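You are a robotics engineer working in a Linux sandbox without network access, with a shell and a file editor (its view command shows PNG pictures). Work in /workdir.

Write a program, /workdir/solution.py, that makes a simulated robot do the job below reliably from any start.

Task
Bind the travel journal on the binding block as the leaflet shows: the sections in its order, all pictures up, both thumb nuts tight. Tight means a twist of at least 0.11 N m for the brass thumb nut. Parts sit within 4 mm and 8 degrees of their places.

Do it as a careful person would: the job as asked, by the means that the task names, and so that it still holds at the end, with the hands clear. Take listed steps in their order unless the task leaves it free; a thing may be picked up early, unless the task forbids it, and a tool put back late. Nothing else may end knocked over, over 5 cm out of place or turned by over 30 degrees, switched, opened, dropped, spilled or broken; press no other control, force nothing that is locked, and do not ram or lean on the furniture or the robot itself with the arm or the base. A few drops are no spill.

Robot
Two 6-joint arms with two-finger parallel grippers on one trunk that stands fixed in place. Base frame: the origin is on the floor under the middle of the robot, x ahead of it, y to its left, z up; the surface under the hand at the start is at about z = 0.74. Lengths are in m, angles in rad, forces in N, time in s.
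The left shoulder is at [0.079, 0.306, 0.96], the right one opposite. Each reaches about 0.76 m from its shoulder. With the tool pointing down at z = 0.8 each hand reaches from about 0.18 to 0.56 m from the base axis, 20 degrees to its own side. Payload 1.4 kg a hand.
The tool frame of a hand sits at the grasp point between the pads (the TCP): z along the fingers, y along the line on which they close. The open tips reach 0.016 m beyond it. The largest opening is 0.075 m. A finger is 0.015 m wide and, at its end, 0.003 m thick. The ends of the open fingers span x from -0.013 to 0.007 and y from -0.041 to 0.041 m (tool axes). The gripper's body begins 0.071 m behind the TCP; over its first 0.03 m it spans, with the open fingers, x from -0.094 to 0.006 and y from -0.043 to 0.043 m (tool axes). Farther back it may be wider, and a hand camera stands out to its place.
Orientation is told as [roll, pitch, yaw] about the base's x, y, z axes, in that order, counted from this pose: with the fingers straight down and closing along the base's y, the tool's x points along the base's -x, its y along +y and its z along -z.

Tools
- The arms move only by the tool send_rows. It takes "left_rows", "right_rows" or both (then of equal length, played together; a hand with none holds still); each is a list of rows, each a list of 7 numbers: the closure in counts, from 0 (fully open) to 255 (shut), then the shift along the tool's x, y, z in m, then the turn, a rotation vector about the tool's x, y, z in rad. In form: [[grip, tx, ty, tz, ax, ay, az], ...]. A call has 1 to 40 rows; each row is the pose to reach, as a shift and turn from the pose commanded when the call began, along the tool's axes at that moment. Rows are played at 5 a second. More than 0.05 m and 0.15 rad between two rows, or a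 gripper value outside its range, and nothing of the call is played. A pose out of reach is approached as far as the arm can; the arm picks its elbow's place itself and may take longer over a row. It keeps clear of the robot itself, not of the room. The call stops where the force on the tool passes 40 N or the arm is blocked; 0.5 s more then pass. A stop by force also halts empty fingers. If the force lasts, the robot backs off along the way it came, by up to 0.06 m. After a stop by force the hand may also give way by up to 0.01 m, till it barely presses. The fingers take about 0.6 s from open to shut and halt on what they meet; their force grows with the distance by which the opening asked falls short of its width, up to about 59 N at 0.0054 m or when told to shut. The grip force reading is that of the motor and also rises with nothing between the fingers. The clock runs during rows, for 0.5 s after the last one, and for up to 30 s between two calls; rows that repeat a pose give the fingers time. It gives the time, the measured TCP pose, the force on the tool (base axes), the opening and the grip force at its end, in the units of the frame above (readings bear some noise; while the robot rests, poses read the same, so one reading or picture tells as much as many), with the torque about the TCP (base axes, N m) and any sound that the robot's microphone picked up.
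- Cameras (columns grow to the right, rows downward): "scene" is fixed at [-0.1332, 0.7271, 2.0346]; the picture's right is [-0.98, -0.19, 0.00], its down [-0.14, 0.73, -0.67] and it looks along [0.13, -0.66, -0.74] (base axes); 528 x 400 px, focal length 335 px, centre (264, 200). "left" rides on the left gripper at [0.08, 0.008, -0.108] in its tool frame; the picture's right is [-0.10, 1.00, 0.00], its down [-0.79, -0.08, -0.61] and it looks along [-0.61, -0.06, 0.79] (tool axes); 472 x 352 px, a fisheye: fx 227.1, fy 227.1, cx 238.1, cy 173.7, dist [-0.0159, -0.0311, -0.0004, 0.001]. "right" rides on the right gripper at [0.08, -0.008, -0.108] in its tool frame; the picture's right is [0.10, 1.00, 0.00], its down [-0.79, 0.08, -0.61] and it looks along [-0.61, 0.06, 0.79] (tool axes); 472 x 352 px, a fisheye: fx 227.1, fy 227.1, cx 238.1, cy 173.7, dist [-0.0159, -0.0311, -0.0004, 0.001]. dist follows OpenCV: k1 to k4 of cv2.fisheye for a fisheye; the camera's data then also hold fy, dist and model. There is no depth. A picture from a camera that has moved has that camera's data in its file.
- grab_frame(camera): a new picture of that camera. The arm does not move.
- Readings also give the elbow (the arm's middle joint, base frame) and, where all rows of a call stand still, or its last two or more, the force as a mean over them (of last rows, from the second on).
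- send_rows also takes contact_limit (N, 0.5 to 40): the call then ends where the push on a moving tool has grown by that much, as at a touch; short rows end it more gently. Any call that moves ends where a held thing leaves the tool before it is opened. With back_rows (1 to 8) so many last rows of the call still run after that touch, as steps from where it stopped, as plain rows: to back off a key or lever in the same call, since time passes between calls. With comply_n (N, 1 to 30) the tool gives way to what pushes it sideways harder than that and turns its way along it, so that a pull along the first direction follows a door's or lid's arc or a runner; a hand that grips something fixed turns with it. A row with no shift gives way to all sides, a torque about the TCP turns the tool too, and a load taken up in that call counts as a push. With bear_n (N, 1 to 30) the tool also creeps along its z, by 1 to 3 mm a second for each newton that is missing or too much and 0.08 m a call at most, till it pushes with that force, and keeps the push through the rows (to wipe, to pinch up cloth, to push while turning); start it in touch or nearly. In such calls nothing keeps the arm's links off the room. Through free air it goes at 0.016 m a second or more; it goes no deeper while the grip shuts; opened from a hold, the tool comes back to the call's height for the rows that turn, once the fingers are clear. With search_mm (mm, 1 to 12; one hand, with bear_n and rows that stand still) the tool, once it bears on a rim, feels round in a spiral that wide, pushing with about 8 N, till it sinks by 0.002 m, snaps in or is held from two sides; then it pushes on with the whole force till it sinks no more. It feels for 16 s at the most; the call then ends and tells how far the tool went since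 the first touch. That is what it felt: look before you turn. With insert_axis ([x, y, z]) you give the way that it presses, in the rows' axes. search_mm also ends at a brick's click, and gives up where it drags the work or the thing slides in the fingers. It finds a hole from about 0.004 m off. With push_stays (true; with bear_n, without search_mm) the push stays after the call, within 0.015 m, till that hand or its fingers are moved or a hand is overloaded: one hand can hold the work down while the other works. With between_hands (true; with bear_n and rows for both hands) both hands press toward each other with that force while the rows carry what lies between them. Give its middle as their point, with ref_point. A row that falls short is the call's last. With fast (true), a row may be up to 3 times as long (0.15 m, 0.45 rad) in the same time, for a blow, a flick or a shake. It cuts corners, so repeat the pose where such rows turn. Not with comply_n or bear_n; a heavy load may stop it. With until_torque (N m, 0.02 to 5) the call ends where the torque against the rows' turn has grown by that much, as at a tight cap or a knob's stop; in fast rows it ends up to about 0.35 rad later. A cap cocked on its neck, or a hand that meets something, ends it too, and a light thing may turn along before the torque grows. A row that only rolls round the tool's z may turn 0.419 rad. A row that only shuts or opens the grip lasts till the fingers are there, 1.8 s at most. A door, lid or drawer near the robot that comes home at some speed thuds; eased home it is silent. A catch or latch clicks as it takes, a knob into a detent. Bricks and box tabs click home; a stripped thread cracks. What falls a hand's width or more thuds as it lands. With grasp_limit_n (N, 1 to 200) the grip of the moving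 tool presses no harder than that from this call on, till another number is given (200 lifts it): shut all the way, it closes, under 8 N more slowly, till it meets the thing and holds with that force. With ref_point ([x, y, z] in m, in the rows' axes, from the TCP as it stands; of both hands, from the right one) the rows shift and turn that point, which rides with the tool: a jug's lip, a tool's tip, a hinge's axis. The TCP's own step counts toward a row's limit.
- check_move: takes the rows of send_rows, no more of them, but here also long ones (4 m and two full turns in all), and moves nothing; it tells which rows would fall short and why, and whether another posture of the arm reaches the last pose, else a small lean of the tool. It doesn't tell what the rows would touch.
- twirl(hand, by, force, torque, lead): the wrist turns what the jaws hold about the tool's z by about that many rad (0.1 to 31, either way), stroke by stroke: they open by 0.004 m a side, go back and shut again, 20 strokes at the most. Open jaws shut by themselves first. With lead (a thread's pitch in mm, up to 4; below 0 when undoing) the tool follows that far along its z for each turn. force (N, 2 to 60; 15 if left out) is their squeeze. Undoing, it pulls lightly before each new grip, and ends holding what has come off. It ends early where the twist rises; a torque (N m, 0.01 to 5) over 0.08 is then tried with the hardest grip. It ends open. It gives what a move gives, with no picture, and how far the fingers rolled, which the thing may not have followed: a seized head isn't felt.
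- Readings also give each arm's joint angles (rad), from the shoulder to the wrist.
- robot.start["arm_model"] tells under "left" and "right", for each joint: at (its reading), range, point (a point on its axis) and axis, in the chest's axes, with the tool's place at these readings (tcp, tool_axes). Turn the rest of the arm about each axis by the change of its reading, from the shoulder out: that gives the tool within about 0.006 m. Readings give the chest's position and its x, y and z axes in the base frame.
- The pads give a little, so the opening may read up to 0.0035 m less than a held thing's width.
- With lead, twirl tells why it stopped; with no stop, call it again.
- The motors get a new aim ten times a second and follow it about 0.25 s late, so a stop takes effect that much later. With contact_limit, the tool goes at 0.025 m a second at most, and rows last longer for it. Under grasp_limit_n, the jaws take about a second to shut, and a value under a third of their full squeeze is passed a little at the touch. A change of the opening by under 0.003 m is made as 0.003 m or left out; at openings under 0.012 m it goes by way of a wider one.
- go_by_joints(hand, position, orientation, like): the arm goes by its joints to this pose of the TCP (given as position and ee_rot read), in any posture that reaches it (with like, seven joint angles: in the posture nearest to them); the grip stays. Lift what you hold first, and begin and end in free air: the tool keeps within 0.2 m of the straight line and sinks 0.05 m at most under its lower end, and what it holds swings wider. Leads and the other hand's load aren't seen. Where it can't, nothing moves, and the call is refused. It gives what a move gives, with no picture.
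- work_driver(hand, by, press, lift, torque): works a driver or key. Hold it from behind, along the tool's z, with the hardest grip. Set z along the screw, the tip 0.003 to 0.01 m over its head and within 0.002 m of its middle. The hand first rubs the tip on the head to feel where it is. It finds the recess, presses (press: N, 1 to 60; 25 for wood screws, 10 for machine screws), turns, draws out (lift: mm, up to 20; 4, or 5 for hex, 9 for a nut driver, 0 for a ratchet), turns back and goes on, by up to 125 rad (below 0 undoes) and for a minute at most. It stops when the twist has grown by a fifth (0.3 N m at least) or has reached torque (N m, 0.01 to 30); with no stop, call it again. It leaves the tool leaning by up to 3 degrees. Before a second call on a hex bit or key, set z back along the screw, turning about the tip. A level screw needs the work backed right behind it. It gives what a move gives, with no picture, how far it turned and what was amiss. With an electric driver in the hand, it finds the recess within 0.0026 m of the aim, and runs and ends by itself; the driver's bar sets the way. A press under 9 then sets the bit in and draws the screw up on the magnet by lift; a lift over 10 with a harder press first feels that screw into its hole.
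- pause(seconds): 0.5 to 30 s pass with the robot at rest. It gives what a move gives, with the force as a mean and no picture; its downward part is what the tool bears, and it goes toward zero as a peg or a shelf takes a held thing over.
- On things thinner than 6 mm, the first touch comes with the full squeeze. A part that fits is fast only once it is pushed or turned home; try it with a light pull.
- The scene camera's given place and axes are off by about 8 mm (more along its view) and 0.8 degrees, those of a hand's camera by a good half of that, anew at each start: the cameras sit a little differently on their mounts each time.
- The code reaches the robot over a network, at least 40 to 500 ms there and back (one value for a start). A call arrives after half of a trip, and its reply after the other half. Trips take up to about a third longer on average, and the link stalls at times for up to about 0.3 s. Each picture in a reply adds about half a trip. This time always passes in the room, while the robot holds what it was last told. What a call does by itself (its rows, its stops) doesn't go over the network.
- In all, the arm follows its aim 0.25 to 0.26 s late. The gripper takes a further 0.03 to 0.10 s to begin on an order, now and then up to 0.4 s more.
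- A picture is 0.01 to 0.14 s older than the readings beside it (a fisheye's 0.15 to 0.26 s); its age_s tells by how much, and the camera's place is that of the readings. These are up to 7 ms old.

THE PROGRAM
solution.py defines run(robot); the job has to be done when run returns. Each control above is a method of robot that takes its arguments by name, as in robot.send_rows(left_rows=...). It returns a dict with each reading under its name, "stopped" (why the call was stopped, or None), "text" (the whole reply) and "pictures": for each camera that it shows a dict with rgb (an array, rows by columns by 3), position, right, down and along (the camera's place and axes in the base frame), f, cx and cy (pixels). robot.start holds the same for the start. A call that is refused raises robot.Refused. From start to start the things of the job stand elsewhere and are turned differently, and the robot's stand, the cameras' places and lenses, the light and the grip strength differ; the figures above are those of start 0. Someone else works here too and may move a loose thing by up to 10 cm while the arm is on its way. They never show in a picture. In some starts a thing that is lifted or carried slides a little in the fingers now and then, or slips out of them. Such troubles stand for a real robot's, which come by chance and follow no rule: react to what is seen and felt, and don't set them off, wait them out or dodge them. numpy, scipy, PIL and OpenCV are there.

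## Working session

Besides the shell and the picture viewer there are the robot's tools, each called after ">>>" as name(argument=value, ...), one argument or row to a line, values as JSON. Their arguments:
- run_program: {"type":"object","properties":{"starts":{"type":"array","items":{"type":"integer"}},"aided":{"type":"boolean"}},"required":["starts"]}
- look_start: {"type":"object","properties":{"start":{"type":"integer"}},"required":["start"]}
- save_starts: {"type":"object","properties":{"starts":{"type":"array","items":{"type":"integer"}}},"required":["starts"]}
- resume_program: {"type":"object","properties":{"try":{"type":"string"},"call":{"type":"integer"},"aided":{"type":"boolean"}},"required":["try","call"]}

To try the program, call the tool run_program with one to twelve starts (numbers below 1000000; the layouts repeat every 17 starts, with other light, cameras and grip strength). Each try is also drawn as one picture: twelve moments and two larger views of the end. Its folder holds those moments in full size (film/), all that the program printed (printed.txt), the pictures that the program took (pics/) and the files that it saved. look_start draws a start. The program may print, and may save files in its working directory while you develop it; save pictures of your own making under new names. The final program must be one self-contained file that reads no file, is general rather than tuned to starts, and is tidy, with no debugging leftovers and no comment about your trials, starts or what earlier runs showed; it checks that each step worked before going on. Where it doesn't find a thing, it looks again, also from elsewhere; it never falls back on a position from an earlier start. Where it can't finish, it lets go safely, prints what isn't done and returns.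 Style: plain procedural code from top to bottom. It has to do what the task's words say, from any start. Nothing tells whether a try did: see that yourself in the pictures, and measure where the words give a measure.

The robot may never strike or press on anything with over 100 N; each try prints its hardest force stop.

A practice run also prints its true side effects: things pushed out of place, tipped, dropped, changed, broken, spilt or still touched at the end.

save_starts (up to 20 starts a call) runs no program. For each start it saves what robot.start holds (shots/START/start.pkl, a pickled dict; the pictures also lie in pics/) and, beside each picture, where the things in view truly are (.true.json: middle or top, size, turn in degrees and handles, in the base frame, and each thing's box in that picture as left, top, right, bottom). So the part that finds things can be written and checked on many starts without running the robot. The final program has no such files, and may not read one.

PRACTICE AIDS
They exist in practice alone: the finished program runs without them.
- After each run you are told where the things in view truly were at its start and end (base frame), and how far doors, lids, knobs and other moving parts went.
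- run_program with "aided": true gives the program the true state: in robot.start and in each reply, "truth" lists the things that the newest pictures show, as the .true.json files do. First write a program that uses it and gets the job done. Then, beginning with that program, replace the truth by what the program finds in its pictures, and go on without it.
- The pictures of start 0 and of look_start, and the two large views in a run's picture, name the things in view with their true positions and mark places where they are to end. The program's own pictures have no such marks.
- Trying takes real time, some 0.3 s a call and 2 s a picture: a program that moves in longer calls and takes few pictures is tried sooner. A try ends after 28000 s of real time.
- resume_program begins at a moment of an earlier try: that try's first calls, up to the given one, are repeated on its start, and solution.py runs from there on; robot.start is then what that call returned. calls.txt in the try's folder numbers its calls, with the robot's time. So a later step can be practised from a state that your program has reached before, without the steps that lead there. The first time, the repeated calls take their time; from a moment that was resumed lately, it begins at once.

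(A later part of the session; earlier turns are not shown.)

>>> run_program(
  starts=[122,124,125,127,128,131,132,133,134,135,136,137],
)

```text
start 122: the program ran to its end; ended at 1943 s after 762 calls; force stops 0; side effects: none; picture: runs/049_start122/film.png
truly, at the start (base frame, m): binding block middle [0.46, 0.064, 0.755], turned -99.0 degrees; brass post bar middle [0.309, -0.304, 0.77], turned -116.0 degrees; black back cover middle [0.305, 0.105, 0.756], turned -93.0 degrees; purple journal section middle [0.384, -0.153, 0.756], turned -89.0 degrees; yellow journal section middle [0.334, 0.378, 0.756], turned -102.0 degrees; teal journal section middle [0.592, 0.324, 0.756], turned -102.0 degrees; red journal section middle [0.472, -0.151, 0.756], turned -89.0 degrees; green journal section middle [0.42, 0.36, 0.756], turned -102.0 degrees; pink journal section middle [0.56, -0.149, 0.756], turned -89.0 degrees; blue journal section middle [0.506, 0.342, 0.756], turned -102.0 degrees; orange journal section middle [0.296, -0.154, 0.756], turned -89.0 degrees; brown front cover middle [0.602, 0.058, 0.756], turned -104.0 degrees; leather washer middle [0.474, -0.288, 0.758], turned 90.0 degrees; leather washer middle [0.524, -0.288, 0.758], turned 90.0 degrees; brass thumb nut middle [0.589, -0.264, 0.754], turned 152.0 degrees; brass thumb nut middle [0.572, -0.385, 0.746], turned 157.0 degrees
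truly, at the end (base frame, m): binding block middle [0.46, 0.064, 0.755], turned -99.0 degrees; black back cover middle [0.458, 0.064, 0.772], turned -99.0 degrees; purple journal section middle [0.458, 0.065, 0.775], turned -99.0 degrees; yellow journal section middle [0.458, 0.064, 0.779], turned -100.0 degrees; teal journal section middle [0.458, 0.065, 0.783], turned -99.0 degrees; red journal section middle [0.458, 0.065, 0.787], turned -99.0 degrees; green journal section middle [0.458, 0.065, 0.791], turned -99.0 degrees; pink journal section middle [0.458, 0.064, 0.795], turned -99.0 degrees; blue journal section middle [0.458, 0.065, 0.799], turned -99.0 degrees; orange journal section middle [0.458, 0.065, 0.803], turned -99.0 degrees; brown front cover middle [0.458, 0.065, 0.807], turned -100.0 degrees; leather washer middle [0.487, 0.134, 0.811], turned 65.0 degrees; leather washer middle [0.452, 0.14, 0.811], turned 166.0 degrees; brass thumb nut middle [0.452, 0.139, 0.82], turned 110.0 degrees; brass thumb nut middle [0.488, 0.133, 0.82], turned -73.0 degrees; red paint tube middle [0.375, -0.449, 0.75], turned -82.0 degrees
truly, parts that move: white card box left front ear turns from 90 (shut) to 0 (open) degrees: -0 at the start, -0 to -0 on the way, -0 at the end
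The journal is bound. The nuts took 0.26 and 0.29 N m, as read.

start 124: the program ran to its end; ended at 1714 s after 690 calls; force stops 0; side effects: none; picture: runs/049_start124/film.png
truly, at the start (base frame, m): binding block middle [0.366, 0.013, 0.755], turned -89.0 degrees; brass post bar middle [0.519, -0.366, 0.77], turned -75.0 degrees; black back cover middle [0.25, 0.062, 0.756], turned -103.0 degrees; purple journal section middle [0.297, -0.195, 0.756], turned -92.0 degrees; yellow journal section middle [0.214, 0.269, 0.756], turned -88.0 degrees; teal journal section middle [0.478, 0.278, 0.756], turned -88.0 degrees; red journal section middle [0.384, -0.199, 0.756], turned -92.0 degrees; green journal section middle [0.302, 0.272, 0.756], turned -88.0 degrees; pink journal section middle [0.472, -0.202, 0.756], turned -92.0 degrees; blue journal section middle [0.39, 0.275, 0.756], turned -88.0 degrees; orange journal section middle [0.209, -0.192, 0.756], turned -92.0 degrees; brown front cover middle [0.5, -0.011, 0.756], turned -100.0 degrees; leather washer middle [0.287, -0.354, 0.758], turned 94.0 degrees; leather washer middle [0.337, -0.35, 0.758], turned 94.0 degrees; brass thumb nut middle [0.233, -0.068, 0.746], turned -12.0 degrees; brass thumb nut middle [0.471, -0.46, 0.746], turned 52.0 degrees
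truly, at the end (base frame, m): binding block middle [0.366, 0.013, 0.755], turned -89.0 degrees; black back cover middle [0.365, 0.014, 0.772], turned -90.0 degrees; purple journal section middle [0.365, 0.013, 0.775], turned -90.0 degrees; yellow journal section middle [0.365, 0.013, 0.779], turned -90.0 degrees; teal journal section middle [0.365, 0.013, 0.783], turned -90.0 degrees; red journal section middle [0.365, 0.013, 0.787], turned -90.0 degrees; green journal section middle [0.365, 0.013, 0.791], turned -90.0 degrees; pink journal section middle [0.365, 0.013, 0.795], turned -90.0 degrees; blue journal section middle [0.365, 0.013, 0.799], turned -90.0 degrees; orange journal section middle [0.364, 0.013, 0.803], turned -90.0 degrees; brown front cover middle [0.365, 0.013, 0.807], turned -90.0 degrees; leather washer middle [0.347, 0.086, 0.811], turned 64.0 degrees; leather washer middle [0.383, 0.086, 0.811], turned -27.0 degrees; brass thumb nut middle [0.383, 0.086, 0.82], turned -40.0 degrees; brass thumb nut middle [0.347, 0.086, 0.82], turned 66.0 degrees; red paint tube middle [0.275, -0.499, 0.75], turned -82.0 degrees
truly, parts that move: white card box left front ear turns from 90 (shut) to 0 (open) degrees: -0 at the start, -0 to -0 on the way, -0 at the end
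The journal is bound. The nuts took 0.26 and 0.29 N m, as read.

start 125: the program ran to its end; ended at 1988 s after 694 calls; force stops 0; side effects: none; picture: runs/049_start125/film.png
truly, at the start (base frame, m): binding block middle [0.408, 0.07, 0.755], turned -91.0 degrees; brass post bar middle [0.561, -0.361, 0.77], turned 125.0 degrees; black back cover middle [0.257, 0.059, 0.756], turned -86.0 degrees; purple journal section middle [0.386, -0.15, 0.756], turned -89.0 degrees; yellow journal section middle [0.278, 0.28, 0.756], turned -90.0 degrees; teal journal section middle [0.542, 0.281, 0.756], turned -90.0 degrees; red journal section middle [0.474, -0.148, 0.756], turned -89.0 degrees; green journal section middle [0.366, 0.28, 0.756], turned -90.0 degrees; pink journal section middle [0.562, -0.146, 0.756], turned -89.0 degrees; blue journal section middle [0.454, 0.281, 0.756], turned -90.0 degrees; orange journal section middle [0.298, -0.151, 0.756], turned -89.0 degrees; brown front cover middle [0.566, 0.052, 0.756], turned -73.0 degrees; leather washer middle [0.385, -0.288, 0.758], turned 90.0 degrees; leather washer middle [0.435, -0.288, 0.758], turned 90.0 degrees; brass thumb nut middle [0.26, -0.354, 0.746], turned 176.0 degrees; brass thumb nut middle [0.323, -0.002, 0.746], turned 9.0 degrees
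truly, at the end (base frame, m): binding block middle [0.408, 0.07, 0.755], turned -92.0 degrees; black back cover middle [0.407, 0.071, 0.772], turned -91.0 degrees; purple journal section middle [0.407, 0.071, 0.775], turned -91.0 degrees; yellow journal section middle [0.407, 0.07, 0.779], turned -92.0 degrees; teal journal section middle [0.407, 0.07, 0.783], turned -92.0 degrees; red journal section middle [0.407, 0.071, 0.787], turned -91.0 degrees; green journal section middle [0.407, 0.071, 0.791], turned -92.0 degrees; pink journal section middle [0.407, 0.071, 0.795], turned -92.0 degrees; orange journal section middle [0.406, 0.07, 0.803], turned -92.0 degrees; brown front cover middle [0.406, 0.071, 0.807], turned -92.0 degrees; leather washer middle [0.427, 0.143, 0.811], turned 104.0 degrees; leather washer middle [0.391, 0.144, 0.811], turned 117.0 degrees; brass thumb nut middle [0.391, 0.144, 0.82], turned 80.0 degrees; brass thumb nut middle [0.427, 0.143, 0.82], turned -31.0 degrees; red paint tube middle [0.325, -0.449, 0.75], turned -82.0 degrees; white card box left front ear middle [0.314, -0.581, 0.741], turned to -0.0 degrees (shut 90.0, open 0.0)
truly, parts that move: white card box left side turns from 90 (shut) to 0 (open) degrees: 0 at the start, 0 to 0 on the way, 0 at the end; white card box left back ear turns from 90 (shut) to 0 (open) degrees: 0 at the start, 0 to 0 on the way, 0 at the end; white card box left front ear turns from 90 (shut) to 0 (open) degrees: -0 at the start, -0 to -0 on the way, -0 at the end
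The journal is bound. The nuts took 0.29 and 0.27 N m, as read.

start 127: the program ran to its end; ended at 2002 s after 825 calls; force stops 0; side effects: none; picture: runs/049_start127/film.png
truly, at the start (base frame, m): binding block middle [0.498, 0.091, 0.755], turned -84.0 degrees; brass post bar middle [0.492, -0.361, 0.77], turned 105.0 degrees; black back cover middle [0.369, 0.078, 0.756], turned -81.0 degrees; purple journal section middle [0.462, -0.132, 0.756], turned -95.0 degrees; yellow journal section middle [0.385, 0.349, 0.756], turned -99.0 degrees; teal journal section middle [0.646, 0.307, 0.756], turned -99.0 degrees; red journal section middle [0.549, -0.14, 0.756], turned -95.0 degrees; green journal section middle [0.472, 0.335, 0.756], turned -99.0 degrees; pink journal section middle [0.637, -0.148, 0.756], turned -95.0 degrees; blue journal section middle [0.559, 0.321, 0.756], turned -99.0 degrees; orange journal section middle [0.374, -0.124, 0.756], turned -95.0 degrees; brown front cover middle [0.615, 0.057, 0.756], turned -84.0 degrees; leather washer middle [0.486, -0.282, 0.758], turned 90.0 degrees; leather washer middle [0.536, -0.282, 0.758], turned 90.0 degrees; brass thumb nut middle [0.681, -0.3, 0.746], turned -8.0 degrees; drying rest middle [0.369, 0.078, 0.747], turned -81.0 degrees
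truly, at the end (base frame, m): binding block middle [0.498, 0.091, 0.755], turned -84.0 degrees; black back cover middle [0.497, 0.091, 0.772], turned -85.0 degrees; purple journal section middle [0.497, 0.091, 0.775], turned -85.0 degrees; yellow journal section middle [0.497, 0.09, 0.779], turned -85.0 degrees; teal journal section middle [0.497, 0.091, 0.783], turned -85.0 degrees; red journal section middle [0.497, 0.09, 0.787], turned -85.0 degrees; green journal section middle [0.497, 0.091, 0.791], turned -85.0 degrees; pink journal section middle [0.497, 0.09, 0.795], turned -85.0 degrees; blue journal section middle [0.497, 0.091, 0.799], turned -85.0 degrees; orange journal section middle [0.497, 0.091, 0.803], turned -85.0 degrees; brown front cover middle [0.498, 0.09, 0.807], turned -85.0 degrees; leather washer middle [0.508, 0.165, 0.811], turned -17.0 degrees; leather washer middle [0.473, 0.163, 0.811], turned -18.0 degrees; brass thumb nut middle [0.509, 0.165, 0.82], turned -73.0 degrees; brass thumb nut middle [0.473, 0.162, 0.82], turned -137.0 degrees; red paint tube middle [0.425, -0.449, 0.75], turned -82.0 degrees
truly, parts that move: white card box left front ear turns from 90 (shut) to 0 (open) degrees: -0 at the start, -0 to -0 on the way, -0 at the end; white card box inner wall turns from 90 (shut) to 0 (open) degrees: 0 at the start, 0 to 0 on the way, 0 at the end
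The journal is bound. The nuts took 0.25 and 0.29 N m, as read.

start 128: the program ran to its end; ended at 1693 s after 708 calls; force stops 0; side effects: none; picture: runs/049_start128/film.png
truly, at the start (base frame, m): binding block middle [0.486, 0.167, 0.755], turned -89.0 degrees; brass post bar middle [0.557, -0.255, 0.77], turned -159.0 degrees; black back cover middle [0.366, 0.168, 0.756], turned -96.0 degrees; purple journal section middle [0.417, -0.039, 0.756], turned -93.0 degrees; yellow journal section middle [0.337, 0.397, 0.756], turned -94.0 degrees; teal journal section middle [0.6, 0.381, 0.756], turned -94.0 degrees; red journal section middle [0.505, -0.044, 0.756], turned -93.0 degrees; green journal section middle [0.425, 0.392, 0.756], turned -94.0 degrees; pink journal section middle [0.593, -0.049, 0.756], turned -93.0 degrees; blue journal section middle [0.512, 0.386, 0.756], turned -94.0 degrees; orange journal section middle [0.33, -0.034, 0.756], turned -93.0 degrees; brown front cover middle [0.604, 0.167, 0.756], turned -87.0 degrees; leather washer middle [0.435, -0.188, 0.758], turned 90.0 degrees; leather washer middle [0.485, -0.188, 0.758], turned 90.0 degrees; brass thumb nut middle [0.274, -0.147, 0.746], turned -106.0 degrees; brass thumb nut middle [0.338, -0.2, 0.754], turned 6.0 degrees
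truly, at the end (base frame, m): binding block middle [0.485, 0.167, 0.755], turned -89.0 degrees; black back cover middle [0.484, 0.166, 0.772], turned -90.0 degrees; purple journal section middle [0.484, 0.167, 0.775], turned -90.0 degrees; yellow journal section middle [0.484, 0.167, 0.779], turned -90.0 degrees; teal journal section middle [0.484, 0.167, 0.783], turned -90.0 degrees; red journal section middle [0.484, 0.167, 0.787], turned -90.0 degrees; green journal section middle [0.485, 0.167, 0.791], turned -90.0 degrees; pink journal section middle [0.484, 0.167, 0.795], turned -90.0 degrees; blue journal section middle [0.484, 0.167, 0.799], turned -90.0 degrees; orange journal section middle [0.484, 0.167, 0.803], turned -90.0 degrees; brown front cover middle [0.484, 0.167, 0.807], turned -90.0 degrees; leather washer middle [0.466, 0.24, 0.811], turned 8.0 degrees; leather washer middle [0.502, 0.24, 0.811], turned 140.0 degrees; brass thumb nut middle [0.502, 0.24, 0.82], turned -84.0 degrees; brass thumb nut middle [0.466, 0.24, 0.82], turned -103.0 degrees; white card box left front ear middle [0.364, -0.481, 0.741], turned to -0.0 degrees (shut 90.0, open 0.0)
truly, parts that move: white card box left side turns from 90 (shut) to 0 (open) degrees: 0 at the start, 0 to 0 on the way, 0 at the end; white card box left back ear turns from 90 (shut) to 0 (open) degrees: 0 at the start, 0 to 0 on the way, 0 at the end; white card box left front ear turns from 90 (shut) to 0 (open) degrees: -0 at the start, -0 to -0 on the way, -0 at the end; white card box inner wall turns from 90 (shut) to 0 (open) degrees: 0 at the start, 0 to 0 on the way, 0 at the end; white card box front wall turns from 90 (shut) to 0 (open) degrees: -0 at the start, -0 to -0 on the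 way, -0 at the end
The journal is bound. The nuts took 0.28 and 0.25 N m, as read.

start 131: the program ran to its end; ended at 2113 s after 897 calls; force stops 0; side effects: none; picture: runs/049_start131/film.png
truly, at the start (base frame, m): binding block middle [0.46, 0.123, 0.755], turned -89.0 degrees; brass post bar middle [0.275, -0.22, 0.77], turned -153.0 degrees; black back cover middle [0.334, 0.161, 0.756], turned -68.0 degrees; purple journal section middle [0.412, -0.091, 0.756], turned -94.0 degrees; yellow journal section middle [0.325, 0.363, 0.756], turned -85.0 degrees; teal journal section middle [0.588, 0.387, 0.756], turned -85.0 degrees; red journal section middle [0.5, -0.097, 0.756], turned -94.0 degrees; green journal section middle [0.413, 0.371, 0.756], turned -85.0 degrees; pink journal section middle [0.588, -0.104, 0.756], turned -94.0 degrees; blue journal section middle [0.5, 0.379, 0.756], turned -85.0 degrees; orange journal section middle [0.325, -0.084, 0.756], turned -94.0 degrees; brown front cover middle [0.574, 0.163, 0.756], turned -101.0 degrees; leather washer middle [0.435, -0.236, 0.758], turned 90.0 degrees; leather washer middle [0.485, -0.237, 0.758], turned 90.0 degrees; brass thumb nut middle [0.519, -0.298, 0.746], turned -159.0 degrees; fittings board middle [0.445, -0.236, 0.749], turned -90.0 degrees
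truly, at the end (base frame, m): binding block middle [0.46, 0.123, 0.755], turned -89.0 degrees; black back cover middle [0.459, 0.123, 0.772], turned -90.0 degrees; purple journal section middle [0.459, 0.123, 0.775], turned -90.0 degrees; yellow journal section middle [0.459, 0.123, 0.779], turned -90.0 degrees; teal journal section middle [0.459, 0.123, 0.783], turned -90.0 degrees; red journal section middle [0.459, 0.123, 0.787], turned -90.0 degrees; pink journal section middle [0.459, 0.123, 0.795], turned -90.0 degrees; blue journal section middle [0.458, 0.122, 0.799], turned -90.0 degrees; orange journal section middle [0.458, 0.123, 0.803], turned -90.0 degrees; brown front cover middle [0.458, 0.123, 0.807], turned -90.0 degrees; leather washer middle [0.441, 0.196, 0.811], turned 150.0 degrees; leather washer middle [0.476, 0.196, 0.811], turned -41.0 degrees; brass thumb nut middle [0.477, 0.196, 0.82], turned -2.0 degrees; brass thumb nut middle [0.441, 0.196, 0.82], turned -95.0 degrees; red paint tube middle [0.375, -0.399, 0.75], turned -82.0 degrees; white card box left front ear middle [0.364, -0.531, 0.741], turned to -0.0 degrees (shut 90.0, open 0.0)
truly, parts that move: white card box left back ear turns from 90 (shut) to 0 (open) degrees: 0 at the start, 0 to 0 on the way, 0 at the end; white card box left front ear turns from 90 (shut) to 0 (open) degrees: -0 at the start, -0 to -0 on the way, -0 at the end; white card box inner wall turns from 90 (shut) to 0 (open) degrees: 0 at the start, 0 to 0 on the way, 0 at the end
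The journal is bound. The nuts took 0.31 and 0.34 N m, as read.

start 132: the program ran to its end; ended at 1996 s after 809 calls; force stops 0; side effects: none; picture: runs/049_start132/film.png
truly, at the start (base frame, m): binding block middle [0.518, 0.096, 0.755], turned -96.0 degrees; brass post bar middle [0.576, -0.342, 0.77], turned -108.0 degrees; black back cover middle [0.375, 0.103, 0.756], turned -108.0 degrees; purple journal section middle [0.465, -0.13, 0.756], turned -90.0 degrees; yellow journal section middle [0.377, 0.343, 0.756], turned -99.0 degrees; teal journal section middle [0.638, 0.302, 0.756], turned -99.0 degrees; red journal section middle [0.553, -0.13, 0.756], turned -90.0 degrees; green journal section middle [0.464, 0.329, 0.756], turned -99.0 degrees; pink journal section middle [0.641, -0.13, 0.756], turned -90.0 degrees; blue journal section middle [0.551, 0.316, 0.756], turned -99.0 degrees; orange journal section middle [0.377, -0.129, 0.756], turned -90.0 degrees; brown front cover middle [0.676, 0.111, 0.756], turned -86.0 degrees; leather washer middle [0.438, -0.274, 0.758], turned 93.0 degrees; leather washer middle [0.488, -0.271, 0.758], turned 93.0 degrees; brass thumb nut middle [0.378, -0.368, 0.746], turned 34.0 degrees; drying rest middle [0.375, 0.103, 0.747], turned -108.0 degrees
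truly, at the end (base frame, m): binding block middle [0.518, 0.096, 0.755], turned -96.0 degrees; black back cover middle [0.517, 0.096, 0.772], turned -96.0 degrees; purple journal section middle [0.517, 0.097, 0.775], turned -96.0 degrees; yellow journal section middle [0.517, 0.097, 0.779], turned -96.0 degrees; teal journal section middle [0.518, 0.097, 0.783], turned -97.0 degrees; red journal section middle [0.517, 0.096, 0.787], turned -96.0 degrees; green journal section middle [0.518, 0.097, 0.791], turned -96.0 degrees; pink journal section middle [0.517, 0.096, 0.795], turned -96.0 degrees; blue journal section middle [0.517, 0.097, 0.799], turned -97.0 degrees; orange journal section middle [0.517, 0.097, 0.803], turned -97.0 degrees; brown front cover middle [0.517, 0.097, 0.807], turned -97.0 degrees; leather washer middle [0.508, 0.17, 0.811], turned -54.0 degrees; leather washer middle [0.543, 0.167, 0.811], turned -9.0 degrees; brass thumb nut middle [0.508, 0.171, 0.82], turned -103.0 degrees; brass thumb nut middle [0.543, 0.167, 0.82], turned -62.0 degrees; red paint tube middle [0.425, -0.449, 0.75], turned -82.0 degrees
truly, parts that move: white card box left front ear turns from 90 (shut) to 0 (open) degrees: -0 at the start, -0 to -0 on the way, -0 at the end
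The journal is bound. The nuts took 0.25 and 0.27 N m, as read.

start 133: the program ran to its end; ended at 1698 s after 696 calls; force stops 0; side effects: none; picture: runs/049_start133/film.png
truly, at the start (base frame, m): binding block middle [0.407, 0.027, 0.755], turned -74.0 degrees; brass post bar middle [0.385, -0.405, 0.77], turned 15.0 degrees; black back cover middle [0.279, 0.053, 0.756], turned -89.0 degrees; purple journal section middle [0.361, -0.195, 0.756], turned -90.0 degrees; yellow journal section middle [0.27, 0.273, 0.756], turned -80.0 degrees; teal journal section middle [0.53, 0.318, 0.756], turned -80.0 degrees; red journal section middle [0.449, -0.195, 0.756], turned -90.0 degrees; green journal section middle [0.357, 0.288, 0.756], turned -80.0 degrees; pink journal section middle [0.537, -0.195, 0.756], turned -90.0 degrees; blue journal section middle [0.444, 0.303, 0.756], turned -80.0 degrees; orange journal section middle [0.273, -0.195, 0.756], turned -90.0 degrees; brown front cover middle [0.55, 0.023, 0.756], turned -90.0 degrees; leather washer middle [0.382, -0.322, 0.758], turned 91.0 degrees; leather washer middle [0.432, -0.322, 0.758], turned 91.0 degrees; brass thumb nut middle [0.491, -0.404, 0.746], turned 81.0 degrees; brass thumb nut middle [0.21, -0.135, 0.746], turned -151.0 degrees
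truly, at the end (base frame, m): binding block middle [0.407, 0.027, 0.755], turned -74.0 degrees; black back cover middle [0.406, 0.027, 0.772], turned -74.0 degrees; purple journal section middle [0.407, 0.026, 0.775], turned -75.0 degrees; yellow journal section middle [0.406, 0.026, 0.779], turned -75.0 degrees; teal journal section middle [0.407, 0.026, 0.783], turned -75.0 degrees; red journal section middle [0.406, 0.027, 0.787], turned -75.0 degrees; green journal section middle [0.406, 0.027, 0.791], turned -75.0 degrees; pink journal section middle [0.406, 0.026, 0.795], turned -75.0 degrees; blue journal section middle [0.407, 0.026, 0.799], turned -75.0 degrees; orange journal section middle [0.406, 0.026, 0.803], turned -75.0 degrees; brown front cover middle [0.406, 0.026, 0.807], turned -75.0 degrees; leather washer middle [0.404, 0.102, 0.811], turned 118.0 degrees; leather washer middle [0.37, 0.092, 0.811], turned 117.0 degrees; brass thumb nut middle [0.37, 0.092, 0.82], turned 97.0 degrees; brass thumb nut middle [0.404, 0.102, 0.82], turned 141.0 degrees; red paint tube middle [0.325, -0.499, 0.75], turned -82.0 degrees
truly, parts that move: white card box left side turns from 90 (shut) to 0 (open) degrees: 0 at the start, 0 to 0 on the way, 0 at the end; white card box left front ear turns from 90 (shut) to 0 (open) degrees: -0 at the start, -0 to -0 on the way, -0 at the end
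The journal is bound. The nuts took 0.26 and 0.27 N m, as read.

start 134: the program ran to its end; ended at 1614 s after 592 calls; force stops 0; side effects: none; picture: runs/049_start134/film.png
truly, at the start (base frame, m): binding block middle [0.518, 0.042, 0.755], turned -99.0 degrees; brass post bar middle [0.594, -0.406, 0.77], turned -69.0 degrees; black back cover middle [0.363, 0.032, 0.756], turned -103.0 degrees; purple journal section middle [0.459, -0.2, 0.756], turned -84.0 degrees; yellow journal section middle [0.364, 0.246, 0.756], turned -84.0 degrees; teal journal section middle [0.627, 0.272, 0.756], turned -84.0 degrees; red journal section middle [0.547, -0.191, 0.756], turned -84.0 degrees; green journal section middle [0.452, 0.255, 0.756], turned -84.0 degrees; pink journal section middle [0.634, -0.182, 0.756], turned -84.0 degrees; blue journal section middle [0.539, 0.263, 0.756], turned -84.0 degrees; orange journal section middle [0.372, -0.209, 0.756], turned -84.0 degrees; brown front cover middle [0.655, 0.013, 0.756], turned -94.0 degrees; leather washer middle [0.485, -0.338, 0.758], turned 90.0 degrees; leather washer middle [0.535, -0.338, 0.758], turned 90.0 degrees; brass thumb nut middle [0.34, -0.087, 0.746], turned 32.0 degrees; brass thumb nut middle [0.427, -0.395, 0.746], turned 144.0 degrees
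truly, at the end (base frame, m): binding block middle [0.518, 0.042, 0.755], turned -99.0 degrees; brass post bar middle [0.529, 0.115, 0.796], turned -99.0 degrees; black back cover middle [0.515, 0.043, 0.772], turned -100.0 degrees; purple journal section middle [0.518, 0.043, 0.775], turned -99.0 degrees; yellow journal section middle [0.514, 0.043, 0.779], turned -102.0 degrees; teal journal section middle [0.513, 0.043, 0.783], turned -102.0 degrees; red journal section middle [0.516, 0.042, 0.787], turned -99.0 degrees; green journal section middle [0.518, 0.042, 0.791], turned -98.0 degrees; pink journal section middle [0.515, 0.042, 0.795], turned -100.0 degrees; blue journal section middle [0.519, 0.042, 0.799], turned -98.0 degrees; orange journal section middle [0.514, 0.043, 0.803], turned -101.0 degrees; brown front cover middle [0.517, 0.043, 0.807], turned -99.0 degrees; leather washer middle [0.51, 0.117, 0.811], turned 165.0 degrees; leather washer middle [0.546, 0.111, 0.811], turned 0.0 degrees; brass thumb nut middle [0.34, -0.087, 0.746], turned 32.0 degrees; brass thumb nut middle [0.427, -0.395, 0.746], turned 144.0 degrees
truly, parts that move: white card box left front ear turns from 90 (shut) to 0 (open) degrees: -0 at the start, -0 to -0 on the way, -0 at the end
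Stopped, as the second washer could not be taken. Not done: the second washer on; the first nut on; the second nut on; the stack evened up; the first nut tight; the second nut tight; the first nut tight; the second nut tight; the stack straight on the block.

start 135: the program ran to its end; ended at 1876 s after 713 calls; force stops 0; side effects: none; picture: runs/049_start135/film.png
truly, at the start (base frame, m): binding block middle [0.407, 0.175, 0.755], turned -101.0 degrees; brass post bar middle [0.617, -0.264, 0.77], turned 134.0 degrees; black back cover middle [0.257, 0.216, 0.756], turned -90.0 degrees; purple journal section middle [0.36, -0.044, 0.756], turned -94.0 degrees; yellow journal section middle [0.293, 0.458, 0.756], turned -99.0 degrees; teal journal section middle [0.554, 0.417, 0.756], turned -99.0 degrees; red journal section middle [0.447, -0.05, 0.756], turned -94.0 degrees; green journal section middle [0.38, 0.444, 0.756], turned -99.0 degrees; pink journal section middle [0.535, -0.057, 0.756], turned -94.0 degrees; blue journal section middle [0.467, 0.431, 0.756], turned -99.0 degrees; orange journal section middle [0.272, -0.037, 0.756], turned -94.0 degrees; brown front cover middle [0.548, 0.215, 0.756], turned -96.0 degrees; leather washer middle [0.385, -0.188, 0.758], turned 90.0 degrees; leather washer middle [0.435, -0.188, 0.758], turned 90.0 degrees; brass thumb nut middle [0.258, -0.226, 0.746], turned -117.0 degrees; brass thumb nut middle [0.217, 0.076, 0.746], turned -103.0 degrees
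truly, at the end (base frame, m): binding block middle [0.407, 0.175, 0.755], turned -101.0 degrees; black back cover middle [0.406, 0.176, 0.772], turned -102.0 degrees; purple journal section middle [0.407, 0.176, 0.775], turned -102.0 degrees; yellow journal section middle [0.406, 0.175, 0.779], turned -102.0 degrees; teal journal section middle [0.406, 0.175, 0.783], turned -102.0 degrees; red journal section middle [0.406, 0.175, 0.787], turned -102.0 degrees; green journal section middle [0.406, 0.175, 0.791], turned -102.0 degrees; pink journal section middle [0.406, 0.176, 0.795], turned -102.0 degrees; blue journal section middle [0.406, 0.176, 0.799], turned -102.0 degrees; orange journal section middle [0.406, 0.176, 0.803], turned -102.0 degrees; brown front cover middle [0.405, 0.175, 0.807], turned -102.0 degrees; leather washer middle [0.439, 0.243, 0.811], turned 127.0 degrees; leather washer middle [0.404, 0.25, 0.811], turned 134.0 degrees; brass thumb nut middle [0.404, 0.25, 0.82], turned 141.0 degrees; brass thumb nut middle [0.439, 0.243, 0.82], turned -88.0 degrees; white card box left front ear middle [0.314, -0.481, 0.741], turned to -0.0 degrees (shut 90.0, open 0.0)
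truly, parts that move: white card box left side turns from 90 (shut) to 0 (open) degrees: 0 at the start, 0 to 0 on the way, 0 at the end; white card box left back ear turns from 90 (shut) to 0 (open) degrees: 0 at the start, 0 to 0 on the way, 0 at the end; white card box left front ear turns from 90 (shut) to 0 (open) degrees: -0 at the start, -0 to -0 on the way, -0 at the end; white card box left lid wing turns from 90 (shut) to 0 (open) degrees: 0 at the start, 0 to 0 on the way, 0 at the end; white card box inner wall turns from 90 (shut) to 0 (open) degrees: 0 at the start, 0 to 0 on the way, 0 at the end; white card box front wall turns from 90 (shut) to 0 (open) degrees: -0 at the start, -0 to -0 on the way, -0 at the end
The journal is bound. The nuts took 0.27 and 0.28 N m, as read.

start 136: the program ran to its end; ended at 2560 s after 968 calls; force stops 0; side effects: none; picture: runs/049_start136/film.png
truly, at the start (base frame, m): binding block middle [0.523, -0.023, 0.755], turned -92.0 degrees; brass post bar middle [0.682, -0.164, 0.77], turned 166.0 degrees; black back cover middle [0.375, -0.048, 0.756], turned -72.0 degrees; purple journal section middle [0.439, -0.26, 0.756], turned -90.0 degrees; yellow journal section middle [0.484, 0.186, 0.756], turned -81.0 degrees; teal journal section middle [0.745, 0.227, 0.756], turned -81.0 degrees; red journal section middle [0.527, -0.26, 0.756], turned -90.0 degrees; green journal section middle [0.571, 0.2, 0.756], turned -81.0 degrees; pink journal section middle [0.615, -0.259, 0.756], turned -90.0 degrees; blue journal section middle [0.658, 0.213, 0.756], turned -81.0 degrees; orange journal section middle [0.351, -0.26, 0.756], turned -90.0 degrees; brown front cover middle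 [0.644, -0.018, 0.756], turned -100.0 degrees; leather washer middle [0.485, -0.388, 0.758], turned 90.0 degrees; leather washer middle [0.535, -0.388, 0.758], turned 90.0 degrees; brass thumb nut middle [0.52, -0.454, 0.746], turned -93.0 degrees; brass thumb nut middle [0.338, -0.392, 0.746], turned -54.0 degrees
truly, at the end (base frame, m): binding block middle [0.521, -0.022, 0.755], turned -94.0 degrees; black back cover middle [0.521, -0.022, 0.772], turned -93.0 degrees; purple journal section middle [0.521, -0.022, 0.775], turned -93.0 degrees; yellow journal section middle [0.521, -0.022, 0.779], turned -93.0 degrees; teal journal section middle [0.521, -0.022, 0.783], turned -93.0 degrees; red journal section middle [0.521, -0.022, 0.787], turned -93.0 degrees; green journal section middle [0.521, -0.022, 0.791], turned -94.0 degrees; pink journal section middle [0.522, -0.022, 0.795], turned -94.0 degrees; blue journal section middle [0.521, -0.022, 0.799], turned -93.0 degrees; orange journal section middle [0.521, -0.022, 0.803], turned -93.0 degrees; brown front cover middle [0.521, -0.022, 0.807], turned -94.0 degrees; leather washer middle [0.508, 0.051, 0.811], turned -164.0 degrees; leather washer middle [0.544, 0.05, 0.811], turned -155.0 degrees; brass thumb nut middle [0.544, 0.05, 0.82], turned 77.0 degrees; brass thumb nut middle [0.508, 0.052, 0.82], turned 143.0 degrees; red paint tube middle [0.425, -0.549, 0.75], turned -82.0 degrees
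truly, parts that move: white card box left front ear turns from 90 (shut) to 0 (open) degrees: -0 at the start, -0 to -0 on the way, -0 at the end
The journal is bound. The nuts took 0.26 and 0.37 N m, as read.

start 137: the program ran to its end; ended at 1592 s after 678 calls; force stops 0; side effects: none; picture: runs/049_start137/film.png
truly, at the start (base frame, m): binding block middle [0.421, 0.02, 0.755], turned -90.0 degrees; brass post bar middle [0.353, -0.402, 0.77], turned 85.0 degrees; black back cover middle [0.272, 0.005, 0.756], turned -85.0 degrees; purple journal section middle [0.388, -0.195, 0.756], turned -87.0 degrees; yellow journal section middle [0.295, 0.229, 0.756], turned -83.0 degrees; teal journal section middle [0.557, 0.262, 0.756], turned -83.0 degrees; red journal section middle [0.476, -0.19, 0.756], turned -87.0 degrees; green journal section middle [0.383, 0.24, 0.756], turned -83.0 degrees; pink journal section middle [0.564, -0.185, 0.756], turned -87.0 degrees; blue journal section middle [0.47, 0.251, 0.756], turned -83.0 degrees; orange journal section middle [0.3, -0.199, 0.756], turned -87.0 degrees; brown front cover middle [0.563, 0.039, 0.756], turned -85.0 degrees; leather washer middle [0.394, -0.33, 0.758], turned 90.0 degrees; leather washer middle [0.444, -0.33, 0.758], turned 90.0 degrees; brass thumb nut middle [0.516, -0.371, 0.748], turned -1.0 degrees; brass thumb nut middle [0.429, -0.415, 0.746], turned -68.0 degrees
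truly, at the end (base frame, m): binding block middle [0.421, 0.02, 0.755], turned -90.0 degrees; black back cover middle [0.42, 0.021, 0.772], turned -91.0 degrees; purple journal section middle [0.421, 0.02, 0.775], turned -91.0 degrees; yellow journal section middle [0.421, 0.021, 0.779], turned -91.0 degrees; teal journal section middle [0.421, 0.021, 0.783], turned -91.0 degrees; red journal section middle [0.421, 0.021, 0.787], turned -91.0 degrees; green journal section middle [0.42, 0.021, 0.791], turned -91.0 degrees; pink journal section middle [0.421, 0.021, 0.795], turned -91.0 degrees; blue journal section middle [0.42, 0.021, 0.799], turned -91.0 degrees; orange journal section middle [0.42, 0.021, 0.803], turned -91.0 degrees; brown front cover middle [0.42, 0.021, 0.807], turned -91.0 degrees; leather washer middle [0.439, 0.093, 0.811], turned 102.0 degrees; leather washer middle [0.404, 0.094, 0.811], turned 119.0 degrees; brass thumb nut middle [0.404, 0.094, 0.82], turned 22.0 degrees; brass thumb nut middle [0.44, 0.093, 0.82], turned -97.0 degrees; red paint tube middle [0.325, -0.499, 0.75], turned -82.0 degrees
truly, parts that move: white card box left side turns from 90 (shut) to 0 (open) degrees: 0 at the start, 0 to 0 on the way, 0 at the end; white card box left back ear turns from 90 (shut) to 0 (open) degrees: 0 at the start, 0 to 0 on the way, 0 at the end; white card box left lid wing turns from 90 (shut) to 0 (open) degrees: 0 at the start, 0 to 0 on the way, 0 at the end; white card box inner wall turns from 90 (shut) to 0 (open) degrees: 0 at the start, 0 to 0 on the way, 0 at the end; white card box left front ear turns from 90 (shut) to 0 (open) degrees: -0 at the start, -0 to -0 on the way, -0 at the end; white card box front wall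 turns from 90 (shut) to 0 (open) degrees: -0 at the start, -0 to -0 on the way, -0 at the end
The journal is bound. The nuts took 0.25 and 0.27 N m, as read.
```

```bash
cd /workdir && md5sum solution.py && ls runs/049_start134 && wc -l runs/049_start134/calls.txt && tail -130 runs/049_start134/calls.txt | cut -c1-170; ls runs/049_start134/pics | tail -50
```

```text
2e2df49be699f62c5082a8c039475600  solution.py
calls.txt
film
film.png
pics
printed.txt
solution.py
592 runs/049_start134/calls.txt
463 1279.1 s grab_frame
464 1286.2 s send_rows
465 1286.6 s grab_frame
466 1291.2 s send_rows
467 1291.6 s grab_frame
468 1296.1 s send_rows
469 1300.6 s send_rows
470 1301.0 s grab_frame
471 1305.3 s send_rows
472 1309.4 s send_rows
473 1309.8 s grab_frame
474 1314.3 s send_rows
475 1314.7 s grab_frame
476 1323.4 s send_rows
477 1323.8 s grab_frame
478 1331.0 s send_rows
479 1331.3 s grab_frame
480 1337.4 s send_rows
481 1341.3 s send_rows
482 1341.7 s grab_frame
483 1344.8 s send_rows
484 1345.1 s grab_frame
485 1348.4 s send_rows
486 1348.8 s grab_frame
487 1352.7 s send_rows
488 1353.1 s grab_frame
489 1356.3 s send_rows
490 1356.7 s grab_frame
491 1359.8 s send_rows
492 1360.2 s grab_frame
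493 1361.5 s go_by_joints
494 1365.8 s send_rows
495 1366.1 s grab_frame
496 1371.4 s send_rows
497 1375.3 s send_rows
498 1375.7 s grab_frame
499 1378.8 s send_rows
500 1379.1 s grab_frame
501 1380.4 s go_by_joints
502 1383.5 s send_rows
503 1383.9 s grab_frame
504 1387.8 s send_rows
505 1388.2 s grab_frame
506 1391.4 s send_rows
507 1391.8 s grab_frame
508 1394.9 s send_rows
509 1395.3 s grab_frame
510 1399.8 s send_rows
511 1400.1 s grab_frame
512 1416.2 s send_rows
513 1416.6 s grab_frame
514 1423.0 s send_rows
515 1423.3 s grab_frame
516 1429.0 s send_rows
517 1429.3 s grab_frame
518 1435.5 s send_rows
519 1435.8 s grab_frame
520 1443.1 s send_rows
521 1443.5 s grab_frame
522 1449.6 s send_rows
523 1454.5 s send_rows
524 1454.9 s grab_frame
525 1457.4 s send_rows
526 1457.8 s grab_frame
527 1461.0 s send_rows
528 1461.4 s grab_frame
529 1468.7 s send_rows
530 1471.6 s send_rows
531 1473.1 s send_rows
532 1474.6 s send_rows
533 1482.1 s send_rows
534 1484.2 s send_rows
535 1492.3 s send_rows
536 1492.6 s grab_frame
537 1500.0 s send_rows
538 1500.4 s grab_frame
539 1502.2 s go_by_joints
540 1506.5 s send_rows
541 1506.9 s grab_frame
542 1509.3 s send_rows
543 1509.7 s grab_frame
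544 1513.0 s send_rows
545 1513.4 s grab_frame
546 1516.9 s send_rows
547 1517.3 s grab_frame
548 1521.0 s send_rows
549 1521.4 s grab_frame
550 1529.0 s send_rows
551 1529.4 s grab_frame
552 1531.9 s send_rows
553 1532.2 s grab_frame
554 1534.6 s pause
555 1536.5 s pause
556 1539.8 s send_rows
557 1540.2 s grab_frame
558 1544.9 s send_rows
559 1545.3 s grab_frame
560 1549.4 s send_rows
561 1549.8 s grab_frame
562 1552.4 s send_rows
563 1552.8 s grab_frame
564 1555.2 s pause
565 1557.1 s pause
566 1560.6 s send_rows
567 1561.0 s grab_frame
568 1565.7 s send_rows
569 1566.1 s grab_frame
570 1567.4 s go_by_joints
571 1571.3 s send_rows
572 1571.7 s grab_frame
573 1574.1 s send_rows
574 1574.5 s grab_frame
575 1577.2 s send_rows
576 1577.5 s grab_frame
577 1579.9 s pause
578 1581.8 s pause
579 1585.3 s send_rows
580 1585.7 s grab_frame
581 1590.4 s send_rows
582 1590.8 s grab_frame
583 1594.9 s send_rows
584 1595.3 s grab_frame
585 1597.8 s send_rows
586 1598.2 s grab_frame
587 1600.8 s send_rows
588 1601.2 s grab_frame
589 1605.4 s pause
590 1607.3 s pause
591 1611.8 s send_rows
592 1613.5 s send_rows
582_left.json
582_left.png
584_left.json
584_left.png
593_left.json
593_left.png
595_left.json
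595_left.png
598_left.json
598_left.png
600_left.json
600_left.png
602_left.json
602_left.png
604_left.json
604_left.png
606_left.json
606_left.png
608_left.json
608_left.png
610_left.json
610_left.png
614_left.json
614_left.png
616_left.json
616_left.png
618_left.json
618_left.png
620_left.json
620_left.png
624_left.json
624_left.png
626_left.json
626_left.png
630_left.json
630_left.png
632_left.json
632_left.png
634_left.json
634_left.png
638_left.json
638_left.png
640_left.json
640_left.png
642_left.json
642_left.png
644_left.json
644_left.png
646_left.json
646_left.png
```

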